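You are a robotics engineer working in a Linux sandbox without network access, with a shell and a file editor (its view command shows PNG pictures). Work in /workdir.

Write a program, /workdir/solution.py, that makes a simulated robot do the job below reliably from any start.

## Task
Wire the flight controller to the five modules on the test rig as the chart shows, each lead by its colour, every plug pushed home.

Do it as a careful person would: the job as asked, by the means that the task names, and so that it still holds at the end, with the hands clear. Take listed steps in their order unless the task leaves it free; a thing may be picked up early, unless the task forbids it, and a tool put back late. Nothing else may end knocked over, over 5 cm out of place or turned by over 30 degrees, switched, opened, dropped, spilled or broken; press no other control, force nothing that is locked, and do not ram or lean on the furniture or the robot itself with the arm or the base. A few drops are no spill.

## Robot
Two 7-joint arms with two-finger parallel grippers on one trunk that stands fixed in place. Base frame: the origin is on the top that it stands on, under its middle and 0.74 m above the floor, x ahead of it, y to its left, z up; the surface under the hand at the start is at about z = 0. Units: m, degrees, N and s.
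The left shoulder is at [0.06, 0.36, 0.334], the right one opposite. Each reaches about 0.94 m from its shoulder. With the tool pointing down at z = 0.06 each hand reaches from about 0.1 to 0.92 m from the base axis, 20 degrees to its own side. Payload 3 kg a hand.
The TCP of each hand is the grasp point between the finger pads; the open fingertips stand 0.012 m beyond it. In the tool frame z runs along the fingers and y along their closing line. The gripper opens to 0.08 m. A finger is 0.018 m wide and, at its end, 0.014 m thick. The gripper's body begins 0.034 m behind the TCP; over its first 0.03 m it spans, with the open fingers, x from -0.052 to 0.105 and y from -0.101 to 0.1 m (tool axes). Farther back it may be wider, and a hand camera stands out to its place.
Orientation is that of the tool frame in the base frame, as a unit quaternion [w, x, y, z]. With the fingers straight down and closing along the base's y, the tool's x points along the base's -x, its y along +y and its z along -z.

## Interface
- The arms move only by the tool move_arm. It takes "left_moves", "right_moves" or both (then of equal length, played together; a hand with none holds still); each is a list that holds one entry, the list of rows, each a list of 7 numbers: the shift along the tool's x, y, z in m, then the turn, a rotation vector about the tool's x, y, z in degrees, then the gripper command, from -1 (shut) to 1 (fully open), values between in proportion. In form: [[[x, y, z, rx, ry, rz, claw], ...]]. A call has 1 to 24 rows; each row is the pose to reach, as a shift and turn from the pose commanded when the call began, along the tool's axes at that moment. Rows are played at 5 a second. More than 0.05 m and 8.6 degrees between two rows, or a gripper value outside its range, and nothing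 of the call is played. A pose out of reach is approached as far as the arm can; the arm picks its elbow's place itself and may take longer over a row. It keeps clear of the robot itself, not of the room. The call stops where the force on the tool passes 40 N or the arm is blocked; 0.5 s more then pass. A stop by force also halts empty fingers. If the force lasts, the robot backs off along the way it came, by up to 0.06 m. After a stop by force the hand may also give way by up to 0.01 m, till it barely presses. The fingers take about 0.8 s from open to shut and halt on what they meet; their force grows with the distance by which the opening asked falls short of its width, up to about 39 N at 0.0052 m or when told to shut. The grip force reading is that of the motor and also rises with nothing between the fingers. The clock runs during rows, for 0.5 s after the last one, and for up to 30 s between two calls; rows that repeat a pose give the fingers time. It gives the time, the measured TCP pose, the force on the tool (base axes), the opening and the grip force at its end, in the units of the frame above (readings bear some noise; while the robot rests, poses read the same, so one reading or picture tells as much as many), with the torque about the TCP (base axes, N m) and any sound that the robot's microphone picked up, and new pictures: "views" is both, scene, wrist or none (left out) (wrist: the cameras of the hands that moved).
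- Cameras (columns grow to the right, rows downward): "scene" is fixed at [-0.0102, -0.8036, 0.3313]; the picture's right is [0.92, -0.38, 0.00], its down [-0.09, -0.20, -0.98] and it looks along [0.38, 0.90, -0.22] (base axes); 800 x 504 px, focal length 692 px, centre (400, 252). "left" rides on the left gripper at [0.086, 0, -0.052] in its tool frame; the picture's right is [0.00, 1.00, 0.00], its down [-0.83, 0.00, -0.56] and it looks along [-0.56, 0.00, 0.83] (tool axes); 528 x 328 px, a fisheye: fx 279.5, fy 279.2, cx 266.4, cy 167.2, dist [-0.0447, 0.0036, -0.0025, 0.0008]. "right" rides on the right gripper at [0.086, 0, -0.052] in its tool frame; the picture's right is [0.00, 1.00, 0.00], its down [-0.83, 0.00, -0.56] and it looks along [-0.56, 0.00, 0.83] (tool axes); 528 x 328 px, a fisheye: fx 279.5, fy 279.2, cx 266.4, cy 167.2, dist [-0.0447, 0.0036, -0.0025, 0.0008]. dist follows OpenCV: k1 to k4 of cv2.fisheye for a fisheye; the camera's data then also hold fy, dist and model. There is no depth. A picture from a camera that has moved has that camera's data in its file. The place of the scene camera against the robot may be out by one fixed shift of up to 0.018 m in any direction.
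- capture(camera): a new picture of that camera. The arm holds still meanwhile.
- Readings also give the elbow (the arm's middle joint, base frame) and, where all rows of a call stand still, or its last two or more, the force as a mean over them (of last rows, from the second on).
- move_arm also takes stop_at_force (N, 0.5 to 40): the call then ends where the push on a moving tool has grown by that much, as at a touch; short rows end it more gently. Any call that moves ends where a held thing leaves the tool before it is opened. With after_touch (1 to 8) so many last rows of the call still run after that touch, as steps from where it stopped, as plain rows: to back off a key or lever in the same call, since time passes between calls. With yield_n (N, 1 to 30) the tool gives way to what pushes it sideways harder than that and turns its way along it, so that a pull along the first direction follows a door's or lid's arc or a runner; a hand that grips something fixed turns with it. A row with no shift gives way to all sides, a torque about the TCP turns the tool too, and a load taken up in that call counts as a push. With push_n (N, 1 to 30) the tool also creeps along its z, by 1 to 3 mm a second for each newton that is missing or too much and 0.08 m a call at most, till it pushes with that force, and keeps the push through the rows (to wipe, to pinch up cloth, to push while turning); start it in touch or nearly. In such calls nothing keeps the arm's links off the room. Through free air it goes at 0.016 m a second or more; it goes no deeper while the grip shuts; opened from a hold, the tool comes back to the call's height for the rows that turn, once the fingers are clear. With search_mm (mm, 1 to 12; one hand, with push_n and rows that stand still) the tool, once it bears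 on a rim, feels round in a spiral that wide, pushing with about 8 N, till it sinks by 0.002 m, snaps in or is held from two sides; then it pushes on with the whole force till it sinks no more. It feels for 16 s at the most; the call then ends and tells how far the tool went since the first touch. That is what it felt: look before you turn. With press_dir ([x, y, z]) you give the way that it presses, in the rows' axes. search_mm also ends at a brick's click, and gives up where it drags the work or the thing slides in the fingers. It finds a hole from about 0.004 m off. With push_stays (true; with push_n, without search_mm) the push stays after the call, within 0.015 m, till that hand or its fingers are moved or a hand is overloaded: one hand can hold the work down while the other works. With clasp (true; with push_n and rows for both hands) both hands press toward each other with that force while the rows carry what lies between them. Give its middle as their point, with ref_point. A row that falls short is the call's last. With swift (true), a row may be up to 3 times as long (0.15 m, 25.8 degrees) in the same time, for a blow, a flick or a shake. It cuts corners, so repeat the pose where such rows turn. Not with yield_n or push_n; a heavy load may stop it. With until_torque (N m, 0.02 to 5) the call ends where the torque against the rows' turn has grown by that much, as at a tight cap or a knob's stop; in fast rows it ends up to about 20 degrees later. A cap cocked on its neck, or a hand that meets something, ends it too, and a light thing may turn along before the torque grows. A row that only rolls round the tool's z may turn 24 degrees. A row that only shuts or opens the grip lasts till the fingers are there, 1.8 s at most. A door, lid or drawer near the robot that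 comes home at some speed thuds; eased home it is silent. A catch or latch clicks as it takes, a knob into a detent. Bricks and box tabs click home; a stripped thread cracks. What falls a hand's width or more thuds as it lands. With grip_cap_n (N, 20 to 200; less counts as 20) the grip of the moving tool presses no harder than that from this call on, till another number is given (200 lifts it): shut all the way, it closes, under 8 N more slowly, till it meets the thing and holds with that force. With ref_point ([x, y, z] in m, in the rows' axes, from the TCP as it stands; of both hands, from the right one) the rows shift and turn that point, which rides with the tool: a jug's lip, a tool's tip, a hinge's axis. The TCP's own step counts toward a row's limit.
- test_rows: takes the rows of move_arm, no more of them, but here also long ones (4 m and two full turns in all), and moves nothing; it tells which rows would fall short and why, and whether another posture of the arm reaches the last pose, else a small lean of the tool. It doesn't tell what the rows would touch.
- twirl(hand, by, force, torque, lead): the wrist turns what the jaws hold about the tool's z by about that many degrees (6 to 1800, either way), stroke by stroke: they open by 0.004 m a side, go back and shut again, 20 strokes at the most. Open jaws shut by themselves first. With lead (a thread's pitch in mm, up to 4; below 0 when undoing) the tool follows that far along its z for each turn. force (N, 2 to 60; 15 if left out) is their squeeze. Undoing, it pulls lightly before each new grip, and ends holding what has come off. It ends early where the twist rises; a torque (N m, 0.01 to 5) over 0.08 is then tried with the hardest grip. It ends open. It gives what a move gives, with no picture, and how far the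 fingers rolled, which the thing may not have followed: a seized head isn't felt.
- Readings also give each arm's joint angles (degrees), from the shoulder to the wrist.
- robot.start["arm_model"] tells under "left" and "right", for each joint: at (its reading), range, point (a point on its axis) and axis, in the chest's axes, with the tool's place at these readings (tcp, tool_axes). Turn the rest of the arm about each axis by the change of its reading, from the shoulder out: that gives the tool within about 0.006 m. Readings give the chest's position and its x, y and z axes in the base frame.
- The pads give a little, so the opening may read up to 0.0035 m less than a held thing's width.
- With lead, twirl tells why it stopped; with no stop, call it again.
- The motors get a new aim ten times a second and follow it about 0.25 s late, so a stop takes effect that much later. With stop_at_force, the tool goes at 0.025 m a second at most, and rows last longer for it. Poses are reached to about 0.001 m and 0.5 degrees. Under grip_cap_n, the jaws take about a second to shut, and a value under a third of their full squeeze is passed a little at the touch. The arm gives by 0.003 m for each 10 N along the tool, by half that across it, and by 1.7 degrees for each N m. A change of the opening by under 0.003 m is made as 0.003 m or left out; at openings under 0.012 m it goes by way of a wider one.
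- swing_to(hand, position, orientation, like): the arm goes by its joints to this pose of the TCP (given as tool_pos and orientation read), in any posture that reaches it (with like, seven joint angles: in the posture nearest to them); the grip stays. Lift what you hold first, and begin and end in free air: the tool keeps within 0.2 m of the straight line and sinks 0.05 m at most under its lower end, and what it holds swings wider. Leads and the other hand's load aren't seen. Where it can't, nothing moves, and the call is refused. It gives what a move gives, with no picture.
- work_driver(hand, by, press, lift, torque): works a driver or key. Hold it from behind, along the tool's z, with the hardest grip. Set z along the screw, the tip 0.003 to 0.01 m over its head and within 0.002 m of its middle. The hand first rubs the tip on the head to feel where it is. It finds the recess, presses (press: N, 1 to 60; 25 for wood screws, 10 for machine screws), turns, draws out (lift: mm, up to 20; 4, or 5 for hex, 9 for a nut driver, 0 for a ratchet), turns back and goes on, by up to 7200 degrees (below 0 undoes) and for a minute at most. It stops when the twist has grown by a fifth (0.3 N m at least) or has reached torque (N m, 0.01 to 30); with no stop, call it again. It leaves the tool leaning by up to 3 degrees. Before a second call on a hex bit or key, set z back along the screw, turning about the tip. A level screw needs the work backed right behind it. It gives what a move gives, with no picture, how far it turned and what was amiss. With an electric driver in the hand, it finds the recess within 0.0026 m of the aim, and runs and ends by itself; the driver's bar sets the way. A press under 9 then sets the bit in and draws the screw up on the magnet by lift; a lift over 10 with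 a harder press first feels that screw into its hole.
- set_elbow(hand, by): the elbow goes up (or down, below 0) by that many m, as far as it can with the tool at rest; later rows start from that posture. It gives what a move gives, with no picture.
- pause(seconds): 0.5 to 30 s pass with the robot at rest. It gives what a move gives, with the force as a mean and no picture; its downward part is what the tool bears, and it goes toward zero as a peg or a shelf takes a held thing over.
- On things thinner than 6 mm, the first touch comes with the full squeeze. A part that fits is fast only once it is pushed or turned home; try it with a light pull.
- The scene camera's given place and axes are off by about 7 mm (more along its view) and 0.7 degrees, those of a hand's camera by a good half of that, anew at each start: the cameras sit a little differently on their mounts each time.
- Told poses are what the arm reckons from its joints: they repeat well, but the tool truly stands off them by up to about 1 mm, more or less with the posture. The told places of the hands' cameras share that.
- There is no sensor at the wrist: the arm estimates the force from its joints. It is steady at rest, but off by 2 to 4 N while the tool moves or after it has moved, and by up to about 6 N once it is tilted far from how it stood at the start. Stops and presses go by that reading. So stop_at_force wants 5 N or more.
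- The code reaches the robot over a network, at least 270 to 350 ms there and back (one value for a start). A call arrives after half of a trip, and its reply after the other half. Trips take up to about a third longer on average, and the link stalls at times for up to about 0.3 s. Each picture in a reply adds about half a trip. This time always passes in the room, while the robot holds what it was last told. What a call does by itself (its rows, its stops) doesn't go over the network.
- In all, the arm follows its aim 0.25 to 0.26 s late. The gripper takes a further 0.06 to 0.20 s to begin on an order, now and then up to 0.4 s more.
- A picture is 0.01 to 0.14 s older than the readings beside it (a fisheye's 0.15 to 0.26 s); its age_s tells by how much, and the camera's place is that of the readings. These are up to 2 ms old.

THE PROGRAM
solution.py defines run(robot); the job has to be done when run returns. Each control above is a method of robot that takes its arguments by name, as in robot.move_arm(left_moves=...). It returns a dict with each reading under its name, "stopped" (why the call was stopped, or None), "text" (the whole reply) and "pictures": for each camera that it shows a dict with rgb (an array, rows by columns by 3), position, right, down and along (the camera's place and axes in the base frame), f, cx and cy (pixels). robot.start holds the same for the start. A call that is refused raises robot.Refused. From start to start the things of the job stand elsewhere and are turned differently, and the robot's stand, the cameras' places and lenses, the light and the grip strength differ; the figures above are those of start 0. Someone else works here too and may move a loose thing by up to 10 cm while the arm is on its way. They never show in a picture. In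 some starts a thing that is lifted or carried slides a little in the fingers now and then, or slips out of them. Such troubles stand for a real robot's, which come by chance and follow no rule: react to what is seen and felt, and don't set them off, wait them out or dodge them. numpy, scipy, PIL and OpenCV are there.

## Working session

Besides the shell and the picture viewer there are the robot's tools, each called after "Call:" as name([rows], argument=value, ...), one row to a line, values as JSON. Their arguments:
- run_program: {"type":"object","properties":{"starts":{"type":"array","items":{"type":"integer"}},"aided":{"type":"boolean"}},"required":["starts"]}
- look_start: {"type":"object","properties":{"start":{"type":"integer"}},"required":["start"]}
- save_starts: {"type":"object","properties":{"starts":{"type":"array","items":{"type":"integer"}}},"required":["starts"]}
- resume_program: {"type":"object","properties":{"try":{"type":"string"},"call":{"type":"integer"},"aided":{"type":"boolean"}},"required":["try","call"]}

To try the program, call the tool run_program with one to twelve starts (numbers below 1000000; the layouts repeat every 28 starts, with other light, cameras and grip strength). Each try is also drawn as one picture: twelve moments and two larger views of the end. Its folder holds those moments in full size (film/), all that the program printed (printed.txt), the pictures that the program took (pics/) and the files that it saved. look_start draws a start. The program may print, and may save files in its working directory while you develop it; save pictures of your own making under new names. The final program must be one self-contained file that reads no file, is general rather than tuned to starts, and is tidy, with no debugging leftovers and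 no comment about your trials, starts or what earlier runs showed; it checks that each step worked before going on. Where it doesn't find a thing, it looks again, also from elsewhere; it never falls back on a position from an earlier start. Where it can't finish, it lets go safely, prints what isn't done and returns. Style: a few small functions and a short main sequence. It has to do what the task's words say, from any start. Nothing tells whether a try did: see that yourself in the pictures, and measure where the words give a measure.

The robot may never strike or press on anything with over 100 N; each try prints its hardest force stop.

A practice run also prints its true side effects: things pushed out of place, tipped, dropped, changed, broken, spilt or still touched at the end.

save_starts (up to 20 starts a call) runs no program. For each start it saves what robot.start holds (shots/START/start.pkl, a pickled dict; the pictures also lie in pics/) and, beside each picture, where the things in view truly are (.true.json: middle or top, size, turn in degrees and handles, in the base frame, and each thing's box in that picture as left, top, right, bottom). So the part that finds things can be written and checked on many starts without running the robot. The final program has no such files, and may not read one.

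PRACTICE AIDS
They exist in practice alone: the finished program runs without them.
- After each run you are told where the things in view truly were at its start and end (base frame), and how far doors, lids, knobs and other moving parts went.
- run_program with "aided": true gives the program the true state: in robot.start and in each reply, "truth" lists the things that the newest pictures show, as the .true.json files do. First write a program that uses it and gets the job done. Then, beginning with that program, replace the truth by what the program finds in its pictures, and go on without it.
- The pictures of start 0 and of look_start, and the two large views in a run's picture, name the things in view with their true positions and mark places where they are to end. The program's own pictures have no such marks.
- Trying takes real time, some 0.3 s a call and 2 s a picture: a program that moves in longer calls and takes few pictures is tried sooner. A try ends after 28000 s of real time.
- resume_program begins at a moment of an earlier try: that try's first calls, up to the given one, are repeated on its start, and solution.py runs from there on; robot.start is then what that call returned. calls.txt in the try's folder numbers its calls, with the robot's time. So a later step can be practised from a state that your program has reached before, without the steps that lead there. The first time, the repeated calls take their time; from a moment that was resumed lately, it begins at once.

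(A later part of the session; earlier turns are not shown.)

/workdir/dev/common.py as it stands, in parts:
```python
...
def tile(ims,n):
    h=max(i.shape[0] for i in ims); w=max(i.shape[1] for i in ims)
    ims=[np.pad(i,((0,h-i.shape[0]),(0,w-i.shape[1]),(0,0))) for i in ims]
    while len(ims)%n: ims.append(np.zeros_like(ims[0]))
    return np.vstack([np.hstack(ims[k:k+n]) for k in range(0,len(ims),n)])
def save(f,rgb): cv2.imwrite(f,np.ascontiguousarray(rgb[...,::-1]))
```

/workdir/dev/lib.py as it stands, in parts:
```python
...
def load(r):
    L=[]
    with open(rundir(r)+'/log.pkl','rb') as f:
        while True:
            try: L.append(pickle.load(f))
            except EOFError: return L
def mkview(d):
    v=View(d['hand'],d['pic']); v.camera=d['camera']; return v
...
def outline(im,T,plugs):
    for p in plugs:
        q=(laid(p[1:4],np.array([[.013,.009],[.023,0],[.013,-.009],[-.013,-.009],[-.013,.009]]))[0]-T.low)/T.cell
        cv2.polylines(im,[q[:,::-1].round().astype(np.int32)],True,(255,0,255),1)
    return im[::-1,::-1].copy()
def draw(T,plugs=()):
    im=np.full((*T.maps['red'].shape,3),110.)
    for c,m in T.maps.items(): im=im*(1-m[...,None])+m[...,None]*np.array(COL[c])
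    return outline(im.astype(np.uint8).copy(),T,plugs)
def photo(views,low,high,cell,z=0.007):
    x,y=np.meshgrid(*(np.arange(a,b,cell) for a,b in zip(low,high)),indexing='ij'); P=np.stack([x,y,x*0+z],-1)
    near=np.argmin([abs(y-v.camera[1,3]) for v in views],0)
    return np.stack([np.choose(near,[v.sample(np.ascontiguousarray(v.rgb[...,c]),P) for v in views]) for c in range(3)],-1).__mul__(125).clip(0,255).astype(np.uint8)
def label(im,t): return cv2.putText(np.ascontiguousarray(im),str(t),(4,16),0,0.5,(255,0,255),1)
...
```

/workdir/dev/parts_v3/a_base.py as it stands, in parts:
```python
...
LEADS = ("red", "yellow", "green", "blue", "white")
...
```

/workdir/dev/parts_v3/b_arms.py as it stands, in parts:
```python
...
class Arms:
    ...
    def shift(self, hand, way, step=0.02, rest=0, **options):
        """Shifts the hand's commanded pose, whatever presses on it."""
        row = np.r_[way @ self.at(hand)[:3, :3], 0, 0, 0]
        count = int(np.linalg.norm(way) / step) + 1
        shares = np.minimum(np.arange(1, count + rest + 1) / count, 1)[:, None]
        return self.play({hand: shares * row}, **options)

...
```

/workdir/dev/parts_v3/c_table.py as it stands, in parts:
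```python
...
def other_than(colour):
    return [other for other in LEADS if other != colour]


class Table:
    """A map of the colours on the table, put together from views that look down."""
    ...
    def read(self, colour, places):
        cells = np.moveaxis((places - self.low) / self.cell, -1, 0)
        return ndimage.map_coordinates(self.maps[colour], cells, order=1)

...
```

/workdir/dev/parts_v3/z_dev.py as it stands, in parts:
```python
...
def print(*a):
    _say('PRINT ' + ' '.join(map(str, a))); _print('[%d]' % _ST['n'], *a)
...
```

Call:
resume_program(try="015_start37", call=37, aided=true)

```text
start 37: the program ran to its end; ended at 205 s after 69 calls; force stops 0; side effects: rig blue lead b is still touched; rig blue lead a does not stay where it was left; picture: runs/016_start37/film.png
truly, at the start (base frame, m): yellow lead middle [0.227, -0.183, 0.003]; yellow plug middle [0.345, -0.147, 0.007], turned -98.0 degrees; yellow plug middle [0.331, -0.25, 0.007], turned -98.0 degrees; blue lead middle [0.191, 0.157, 0.003]; blue plug middle [0.298, 0.219, 0.007], turned -85.0 degrees; blue plug middle [0.308, 0.115, 0.007], turned -85.0 degrees; red lead middle [0.238, 0.021, 0.004]; red plug middle [0.348, 0.063, 0.007], turned -97.0 degrees; red plug middle [0.352, -0.038, 0.007], turned -95.0 degrees; green lead middle [0.294, -0.306, 0.003]; green plug middle [0.42, -0.305, 0.007], turned -116.0 degrees; green plug middle [0.374, -0.399, 0.007], turned -116.0 degrees; white lead middle [0.284, 0.008, 0.003]; white plug middle [0.413, 0.042, 0.007], turned -97.0 degrees; white plug middle [0.373, -0.065, 0.007], turned -96.0 degrees; wiring chart middle [0.669, -0.05, 0.133], turned -90.0 degrees
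truly, at the end (base frame, m): yellow lead middle [0.227, -0.183, 0.003]; yellow plug middle [0.345, -0.147, 0.007], turned -98.0 degrees; yellow plug middle [0.331, -0.25, 0.007], turned -98.0 degrees; blue lead middle [0.318, 0.207, 0.291]; blue plug middle [0.299, 0.216, 0.081], turned 87.0 degrees; blue plug middle [0.388, 0.22, 0.462], turned -90.0 degrees; red lead middle [0.238, 0.021, 0.004]; red plug middle [0.348, 0.063, 0.007], turned -97.0 degrees; red plug middle [0.352, -0.038, 0.007], turned -95.0 degrees; green lead middle [0.294, -0.306, 0.003]; green plug middle [0.42, -0.305, 0.007], turned -116.0 degrees; green plug middle [0.374, -0.399, 0.007], turned -116.0 degrees; white lead middle [0.284, 0.008, 0.003]; white plug middle [0.413, 0.042, 0.007], turned -97.0 degrees; white plug middle [0.373, -0.065, 0.007], turned -96.0 degrees
yaw-140.0 tilt90 z[0.255, 0.269])
26  end [ 158  -41 -118  137  -80   42  103] [-0.062  0.064  0.075] (-172,259,7 yaw-35.0 tilt90 z[0.0, 0.014]) (-57,64,68 yaw-90.0 tilt90 z[0.06, 0.075])
31 over -0.15 0.3 -70 [106 -80 -38 139 -44 100  10] [-0.13   0.244  0.47 ] (-161,291,77 yaw15.0 tilt4 z[0.055, 0.1]) (-128,239,462 yaw-160.0 tilt90 z[0.454, 0.469])
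33  40 [100 -83 -45 149 -48  93   8] [-0.129  0.243  0.4  ] (-140,313,22 yaw15.0 tilt7 z[-0.001, 0.046]) (-127,239,392 yaw-160.0 tilt90 z[0.385, 0.4])
35  34 [106 -78 -56 150 -57  83  12] [-0.11   0.188  0.34 ] (-150,298,19 yaw-7.0 tilt47 z[-0.005, 0.042]) (-107,184,332 yaw-160.0 tilt90 z[0.325, 0.339])
37  27 [114 -72 -70 150 -67  72  16] [-0.092  0.14   0.27 ] (-140,305,9 yaw62.0 tilt90 z[0.0, 0.018]) (-91,136,262 yaw-160.0 tilt90 z[0.255, 0.269])
39  end [ 149  -60 -106  136  -92   60  105] [-0.061  0.066  0.074] (-126,301,7 yaw-38.0 tilt90 z[0.0, 0.014]) (-57,66,67 yaw-90.0 tilt90 z[0.059, 0.074])
44 over -0.27 0.5 0 [ 55 -96 -24 148 -38 115  35] [-0.211  0.5    0.469] (-298,487,77 yaw98.0 tilt5 z[0.054, 0.1]) (-206,499,461 yaw-90.0 tilt90 z[0.454, 0.468])
46  40 [ 36 -97 -30 160 -38 103  24] [-0.209  0.499  0.4  ] (-258,520,22 yaw80.0 tilt13 z[-0.002, 0.046]) (-204,499,392 yaw-90.0 tilt90 z[0.385, 0.399])
48  34 [ 28 -83 -40 166 -44  83  19] [-0.151  0.501  0.34 ] (-257,506,20 yaw74.0 tilt41 z[-0.002, 0.043]) (-147,500,332 yaw-90.0 tilt90 z[0.325, 0.339])
50  27 [ 33 -70 -55 167 -57  67  23] [-0.1    0.5    0.269] (-253,519,9 yaw126.0 tilt90 z[0.0, 0.018]) (-95,500,261 yaw-90.0 tilt90 z[0.254, 0.269])
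52  end [  96  -53 -114  134  -85   40   43] [0.099 0.501 0.075] (-243,544,7 yaw55.0 tilt90 z[0.0, 0.014]) (102,501,67 yaw-90.0 tilt90 z[0.06, 0.074])
57 over -0.1 0.3 -150 [ 89 -66 -38 136 -23 101 -84] [-0.151  0.27   0.47 ] (-75,281,80 yaw-66.0 tilt6 z[0.057, 0.103]) (-154,268,462 yaw121.0 tilt90 z[0.455, 0.469])
59  40 [ 87 -70 -43 146 -28  95 -85] [-0.153  0.271  0.4  ] (-93,288,22 yaw-66.0 tilt10 z[-0.001, 0.046]) (-156,268,392 yaw120.0 tilt90 z[0.385, 0.399])
61  34 [ 86 -72 -43 158 -29  86 -79] [-0.203  0.24   0.34 ] (-107,298,20 yaw-84.0 tilt44 z[-0.004, 0.043]) (-206,238,332 yaw120.0 tilt90 z[0.325, 0.339])
63  27 [ 86 -70 -46 170 -32  73 -74] [-0.247  0.215  0.27 ] (-100,286,9 yaw-14.0 tilt90 z[0.0, 0.018]) (-250,213,262 yaw121.0 tilt90 z[0.254, 0.269])
66  end [ 87  24 -35 144  19  10  37] [-0.06   0.066  0.074] (-93,270,7 yaw-63.0 tilt90 z[0.0, 0.014]) (-56,66,66 yaw-90.0 tilt90 z[0.059, 0.073])
```

```bash
cd /workdir && head -22 runs/016_start37/printed.txt | cut -c1-220; ls runs/016_start37/pics | head -50 | tr '\n' ' '
```

```text
swing right [-47. -26.   9. 150.   5.  56. -42.] dt 2.8 None
swing left [ 13. -19.  27. 155.  13.  42.  30.] dt 2.0 None
8 picked [ 90  30 -49 159 -60 -15 112] [-0.161  0.165  0.015] (-166,269,7 yaw-85.0 tilt90 z[0.0, 0.014]) (-156,165,7 yaw-84.0 tilt90 z[0.0, 0.014])
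11 half [ 75 -50 -32 163 -39  61  71] [-0.151  0.199  0.3  ] (-161,289,13 yaw39.0 tilt68 z[-0.003, 0.03]) (-146,199,292 yaw-90.0 tilt90 z[0.284, 0.299])
13 up [ 75 -60 -22 144 -30  88  61] [-0.15   0.249  0.47 ] (-178,303,84 yaw79.0 tilt13 z[0.06, 0.108]) (-145,249,462 yaw-90.0 tilt90 z[0.455, 0.469])
15 rest [ 75 -60 -22 144 -30  88  61] [-0.15   0.249  0.47 ] (-230,245,80 yaw86.0 tilt0 z[0.058, 0.102]) (-145,249,462 yaw-90.0 tilt90 z[0.455, 0.469])
18 over -0.15 0.3 -50 [ 89 -68 -36 140 -37  90  16] [-0.111  0.254  0.47 ] (-171,284,79 yaw37.0 tilt4 z[0.056, 0.102]) (-108,251,462 yaw-139.0 tilt90 z[0.455, 0.469])
20  40 [ 86 -72 -42 151 -43  83  17] [-0.111  0.254  0.4  ] (-180,278,22 yaw34.0 tilt10 z[-0.001, 0.045]) (-108,251,392 yaw-140.0 tilt90 z[0.385, 0.399])
22  34 [ 93 -62 -54 150 -50  71  20] [-0.073  0.209  0.34 ] (-172,290,18 yaw-7.0 tilt36 z[-0.004, 0.04]) (-70,205,332 yaw-139.0 tilt89 z[0.324, 0.339])
24  27 [103 -52 -69 148 -57  57  23] [-0.04  0.17  0.27] (-153,282,12 yaw-65.0 tilt65 z[-0.004, 0.028]) (-37,167,262 yaw-140.0 tilt90 z[0.255, 0.269])
26  end [ 158  -41 -118  137  -80   42  103] [-0.062  0.064  0.075] (-172,259,7 yaw-35.0 tilt90 z[0.0, 0.014]) (-57,64,68 yaw-90.0 tilt90 z[0.06, 0.075])
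31 over -0.15 0.3 -70 [106 -80 -38 139 -44 100  10] [-0.13   0.244  0.47 ] (-161,291,77 yaw15.0 tilt4 z[0.055, 0.1]) (-128,239,462 yaw-160.0 tilt90 z[0.454, 0.469])
33  40 [100 -83 -45 149 -48  93   8] [-0.129  0.243  0.4  ] (-140,313,22 yaw15.0 tilt7 z[-0.001, 0.046]) (-127,239,392 yaw-160.0 tilt90 z[0.385, 0.4])
35  34 [106 -78 -56 150 -57  83  12] [-0.11   0.188  0.34 ] (-150,298,19 yaw-7.0 tilt47 z[-0.005, 0.042]) (-107,184,332 yaw-160.0 tilt90 z[0.325, 0.339])
37  27 [114 -72 -70 150 -67  72  16] [-0.092  0.14   0.27 ] (-140,305,9 yaw62.0 tilt90 z[0.0, 0.018]) (-91,136,262 yaw-160.0 tilt90 z[0.255, 0.269])
39  end [ 149  -60 -106  136  -92   60  105] [-0.061  0.066  0.074] (-126,301,7 yaw-38.0 tilt90 z[0.0, 0.014]) (-57,66,67 yaw-90.0 tilt90 z[0.059, 0.074])
44 over -0.27 0.5 0 [ 55 -96 -24 148 -38 115  35] [-0.211  0.5    0.469] (-298,487,77 yaw98.0 tilt5 z[0.054, 0.1]) (-206,499,461 yaw-90.0 tilt90 z[0.454, 0.468])
46  40 [ 36 -97 -30 160 -38 103  24] [-0.209  0.499  0.4  ] (-258,520,22 yaw80.0 tilt13 z[-0.002, 0.046]) (-204,499,392 yaw-90.0 tilt90 z[0.385, 0.399])
48  34 [ 28 -83 -40 166 -44  83  19] [-0.151  0.501  0.34 ] (-257,506,20 yaw74.0 tilt41 z[-0.002, 0.043]) (-147,500,332 yaw-90.0 tilt90 z[0.325, 0.339])
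50  27 [ 33 -70 -55 167 -57  67  23] [-0.1    0.5    0.269] (-253,519,9 yaw126.0 tilt90 z[0.0, 0.018]) (-95,500,261 yaw-90.0 tilt90 z[0.254, 0.269])
52  end [  96  -53 -114  134  -85   40   43] [0.099 0.501 0.075] (-243,544,7 yaw55.0 tilt90 z[0.0, 0.014]) (102,501,67 yaw-90.0 tilt90 z[0.06, 0.074])
57 over -0.1 0.3 -150 [ 89 -66 -38 136 -23 101 -84] [-0.151  0.27   0.47 ] (-75,281,80 yaw-66.0 tilt6 z[0.057, 0.103]) (-154,268,462 yaw121.0 tilt90 z[0.455, 0.469])
051_left.json 051_left.png 051_right.json 051_right.png 055_left.json 055_left.png 063_scene.json 063_scene.png 066_scene.json 066_scene.png 068_scene.json 068_scene.png 070_scene.json 070_scene.png 073_scene.json 073_scene.png 075_scene.json 075_scene.png 077_scene.json 077_scene.png 079_scene.json 079_scene.png 081_scene.json 081_scene.png 087_scene.json 087_scene.png 089_scene.json 089_scene.png 091_scene.json 091_scene.png 093_scene.json 093_scene.png 095_scene.json 095_scene.png 101_scene.json 101_scene.png 103_scene.json 103_scene.png 105_scene.json 105_scene.png 107_scene.json 107_scene.png 109_scene.json 109_scene.png 115_scene.json 115_scene.png 117_scene.json 117_scene.png 119_scene.json 119_scene.png 
```

View /workdir/runs/016_start37/film.png

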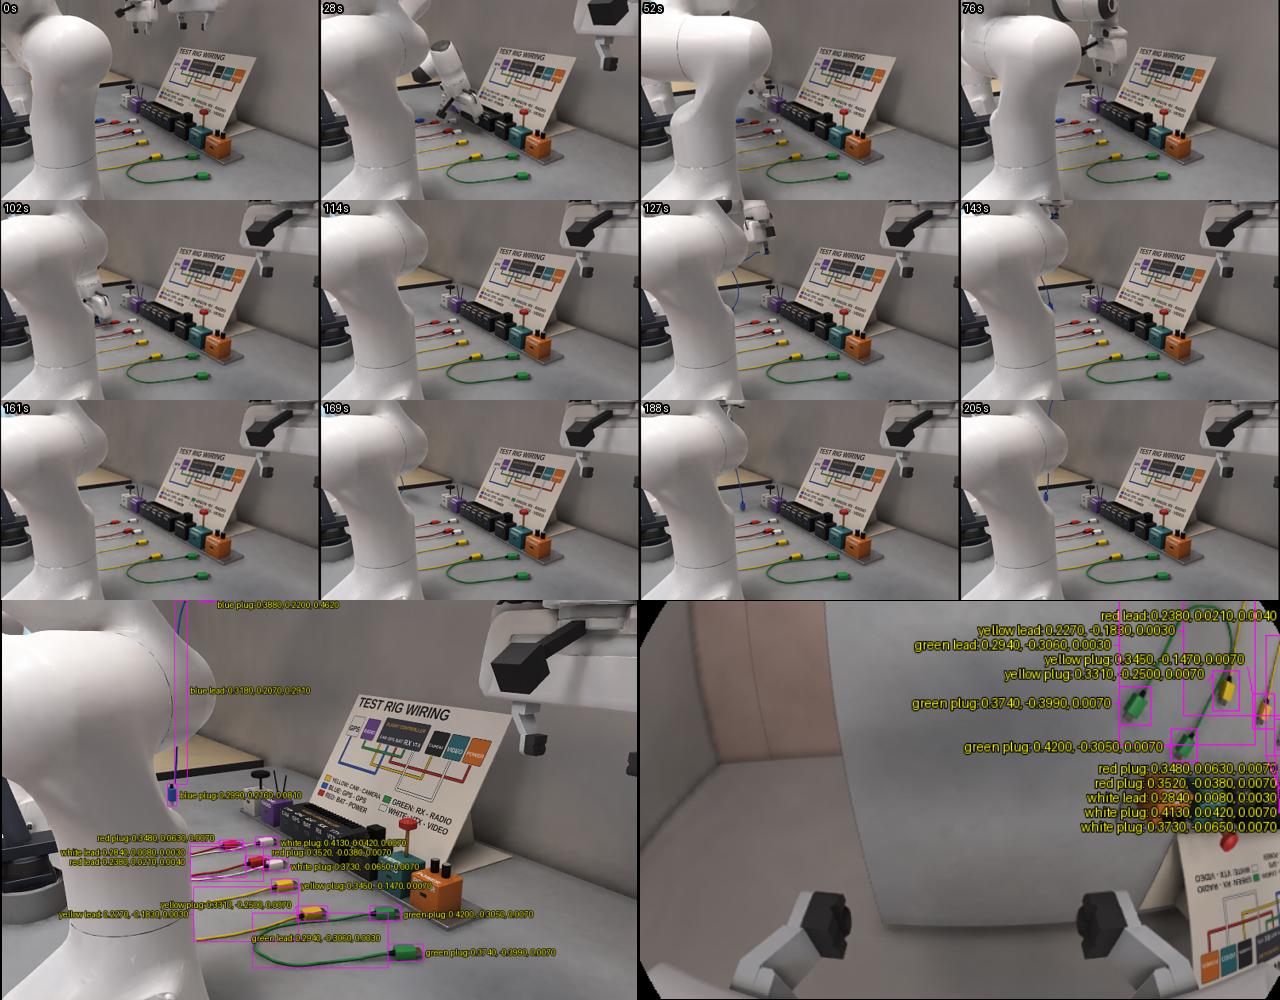

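```bash
cd /workdir && cat > dev/t7.py <<'E'
exec(open('/workdir/dev/lib.py').read())
ims=[]
for r in ('015_start28','015_start30','015_start45','015_start37','015_start33','015_start44'):
    l=[l for l in load(r) if l['tag']=='survey'][0]; V=[mkview(v) for v in l['views']]
    lo,hi,c=(-0.36,-0.62),(0.08,0.62),0.0015; T=Table(V,lo,hi,c)
    res={}
    for a in LEADS:
        own=(T.maps[a]>0.3).astype(np.uint8)
        br=np.zeros_like(own)
        for ang in range(0,180,15):
            k=np.zeros((13,13),np.uint8); d=np.array([np.cos(np.radians(ang)),np.sin(np.radians(ang))])*6
            cv2.line(k,tuple(np.round(6-d).astype(int).tolist()),tuple(np.round(6+d).astype(int).tolist()),1)
            br|=cv2.morphologyEx(own,cv2.MORPH_CLOSE,k)
        for b in other_than(a):
            s=(br*(1-own)*(T.maps[b]>0.5)).sum()
            if s: res[b[0]+' on '+a[0]]=int(s)
    print(r,res)
    ims.append(label(outline(photo(V,(-0.36,-0.42),(0,0.42),0.0011),T,[]),r))
C.save('/workdir/pics/a.png',C.tile(ims,2))
E
python3 dev/t7.py
```

```text
015_start28 {'b on r': 7, 'w on y': 54, 'y on w': 35}
015_start30 {'b on r': 11, 'w on y': 2, 'y on g': 11, 'w on b': 1}
015_start45 {'b on r': 10, 'w on r': 2, 'g on y': 7, 'w on y': 1, 'y on g': 3, 'w on b': 4}
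015_start37 {'w on r': 2, 'g on y': 3, 'w on y': 2, 'y on g': 3, 'w on b': 2, 'r on w': 2}
015_start33 {}
015_start44 {}
```

View /workdir/pics/a.png

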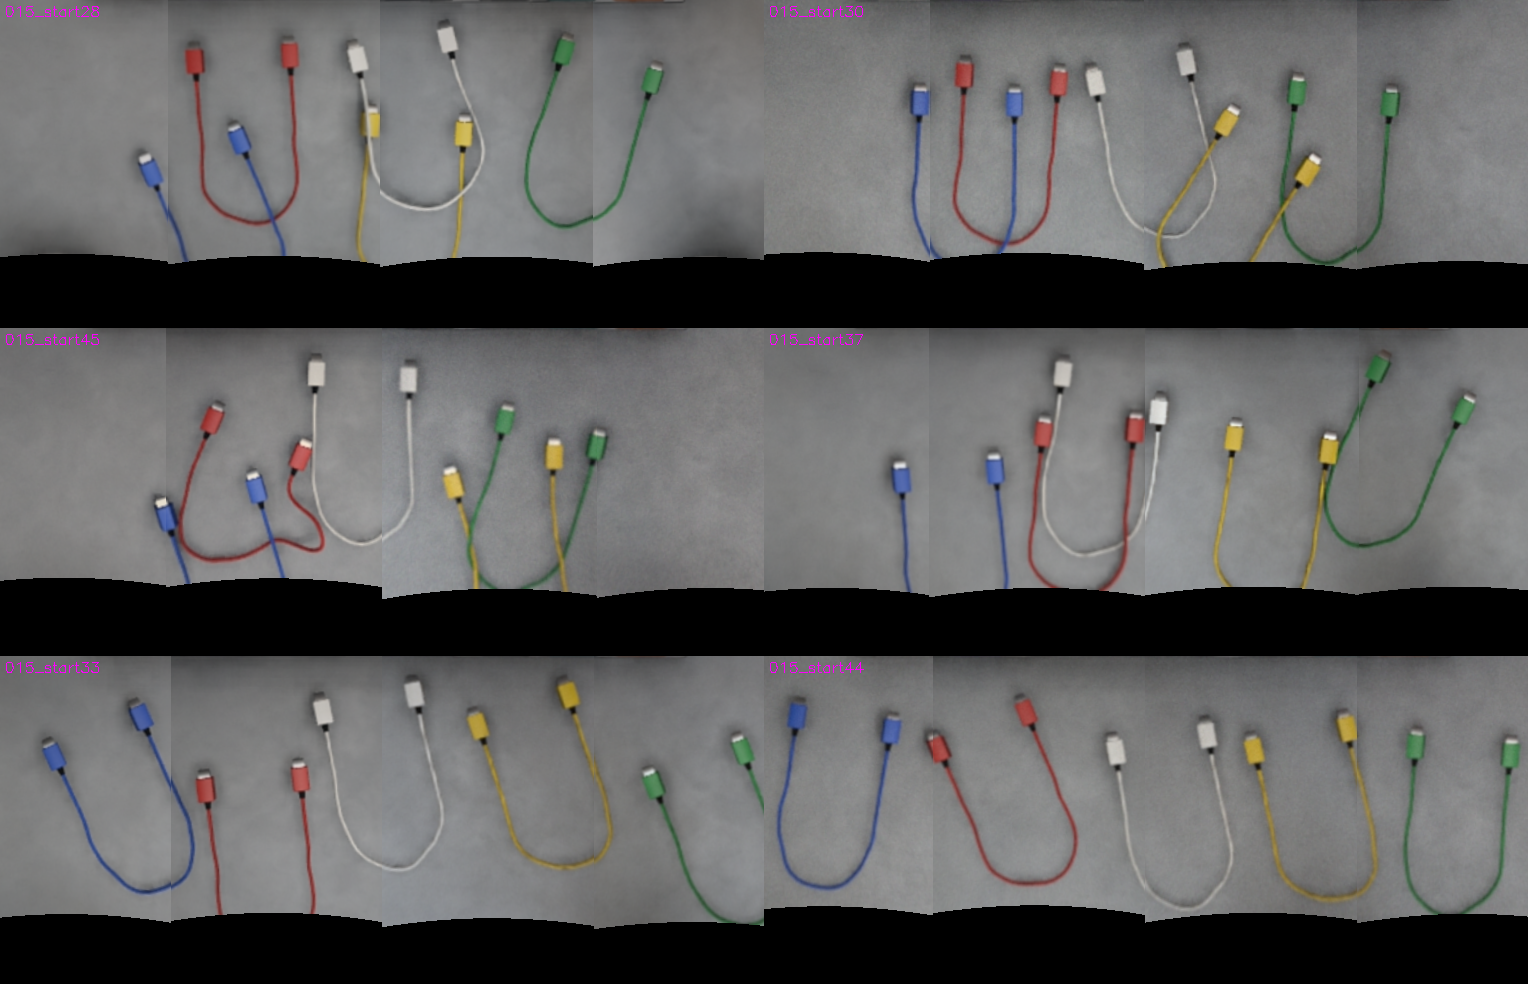

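```bash
cd /workdir && cat > dev/t7.py <<'E'
exec(open('/workdir/dev/lib.py').read())
for r in ('015_start28','015_start30','015_start45','015_start37'):
    l=[l for l in load(r) if l['tag']=='survey'][0]; V=[mkview(v) for v in l['views']]
    lo,hi,c=(-0.36,-0.62),(0.08,0.62),0.0015; T=Table(V,lo,hi,c)
    for R in (6,9,12):
        res={}
        for a in LEADS:
            own=T.maps[a].astype(np.float32)
            br=[]
            for ang in range(0,180,10):
                d=np.array([np.cos(np.radians(ang)),np.sin(np.radians(ang))])
                sh=[ndimage.shift(own,d*k*R/3,order=1) for k in (2,3,4,-2,-3,-4)]
                br.append(np.min(sh,0))
            br=np.max(br,0)
            for b in other_than(a):
                s=((br>0.3)*(own<0.3)*(T.maps[b]>0.5)).sum()
                if s: res[b[0]+' on '+a[0]]=int(s)
        print(r,R,res)
E
python3 dev/t7.py
```

```text
015_start28 6 {'b on r': 4, 'w on y': 16, 'y on w': 1}
015_start28 9 {'b on r': 1, 'w on y': 7}
015_start28 12 {'w on y': 14}
015_start30 6 {'b on r': 4}
015_start30 9 {'b on r': 2, 'y on g': 1}
015_start30 12 {'y on g': 3}
015_start45 6 {'b on r': 5}
015_start45 9 {'b on r': 1, 'g on y': 5, 'y on g': 1}
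015_start45 12 {'g on y': 8}
015_start37 6 {}
015_start37 9 {}
015_start37 12 {'y on g': 2}
```

```bash
cd /workdir && cat > dev/t7.py <<'E'
exec(open('/workdir/dev/lib.py').read())
for r in ('015_start28','015_start30','015_start45','015_start37'):
    l=[l for l in load(r) if l['tag']=='survey'][0]; V=[mkview(v) for v in l['views']]
    lo,hi,c=(-0.36,-0.62),(0.08,0.62),0.0015; T=Table(V,lo,hi,c)
    for R,th in (((0.008,0.012,0.016),0.3),((0.01,0.014,0.018),0.2),((0.012,0.016,0.02,0.024),0.2)):
        res={}
        for a in LEADS:
            own=ndimage.maximum_filter(T.maps[a],3)
            for b in other_than(a):
                pts=np.argwhere((T.maps[b]>0.7)&(T.maps[a]<0.2))
                ang=np.radians(np.arange(0,180,10)); d=np.stack([np.cos(ang),np.sin(ang)],1)
                q=pts[:,None,None]+d[None,:,None]*np.r_[R,-np.array(R)][None,None,:,None]/c
                s=(ndimage.map_coordinates(own,np.moveaxis(q,-1,0),order=1).min(2).max(1)>th).sum()
                if s: res[b[0]+' on '+a[0]]=int(s)
        print(r,R,res)
E
python3 dev/t7.py
```

```text
015_start28 (0.008, 0.012, 0.016) {'b on r': 8, 'w on y': 15, 'y on w': 2}
015_start28 (0.01, 0.014, 0.018) {'b on r': 9, 'w on y': 15, 'y on w': 6}
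015_start28 (0.012, 0.016, 0.02, 0.024) {'b on r': 6, 'w on y': 16, 'y on w': 1}
015_start30 (0.008, 0.012, 0.016) {'b on r': 8, 'g on y': 2, 'y on g': 16, 'r on b': 2}
015_start30 (0.01, 0.014, 0.018) {'b on r': 11, 'g on y': 2, 'y on g': 15, 'r on b': 4}
015_start30 (0.012, 0.016, 0.02, 0.024) {'b on r': 7, 'g on y': 1, 'y on g': 14, 'r on b': 4}
015_start45 (0.008, 0.012, 0.016) {'b on r': 9, 'g on y': 3, 'y on g': 4}
015_start45 (0.01, 0.014, 0.018) {'b on r': 11, 'g on y': 4, 'y on g': 25}
015_start45 (0.012, 0.016, 0.02, 0.024) {'b on r': 8, 'g on y': 4, 'y on g': 11, 'r on b': 1}
015_start37 (0.008, 0.012, 0.016) {'y on g': 3, 'r on w': 2}
015_start37 (0.01, 0.014, 0.018) {'g on y': 3, 'y on g': 9, 'r on w': 1}
015_start37 (0.012, 0.016, 0.02, 0.024) {'g on y': 4, 'y on g': 10}
```

```bash
cd /workdir && python3 - <<'E'
exec(open('/workdir/dev/lib.py').read())
ims=[]
for r in ('015_start30','015_start37'):
    l=[l for l in load(r) if l['tag']=='survey'][0]; V=[mkview(v) for v in l['views']]
    lo,hi,c=(-0.3,-0.25),(0.0,0.15),0.0015; T=Table(V,lo,hi,c)
    ims.append(cv2.resize(draw(T),None,fx=2.5,fy=2.5,interpolation=cv2.INTER_NEAREST))
C.save('/workdir/pics/a.png',C.tile(ims,2))
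E
```

```text
(no output)
```

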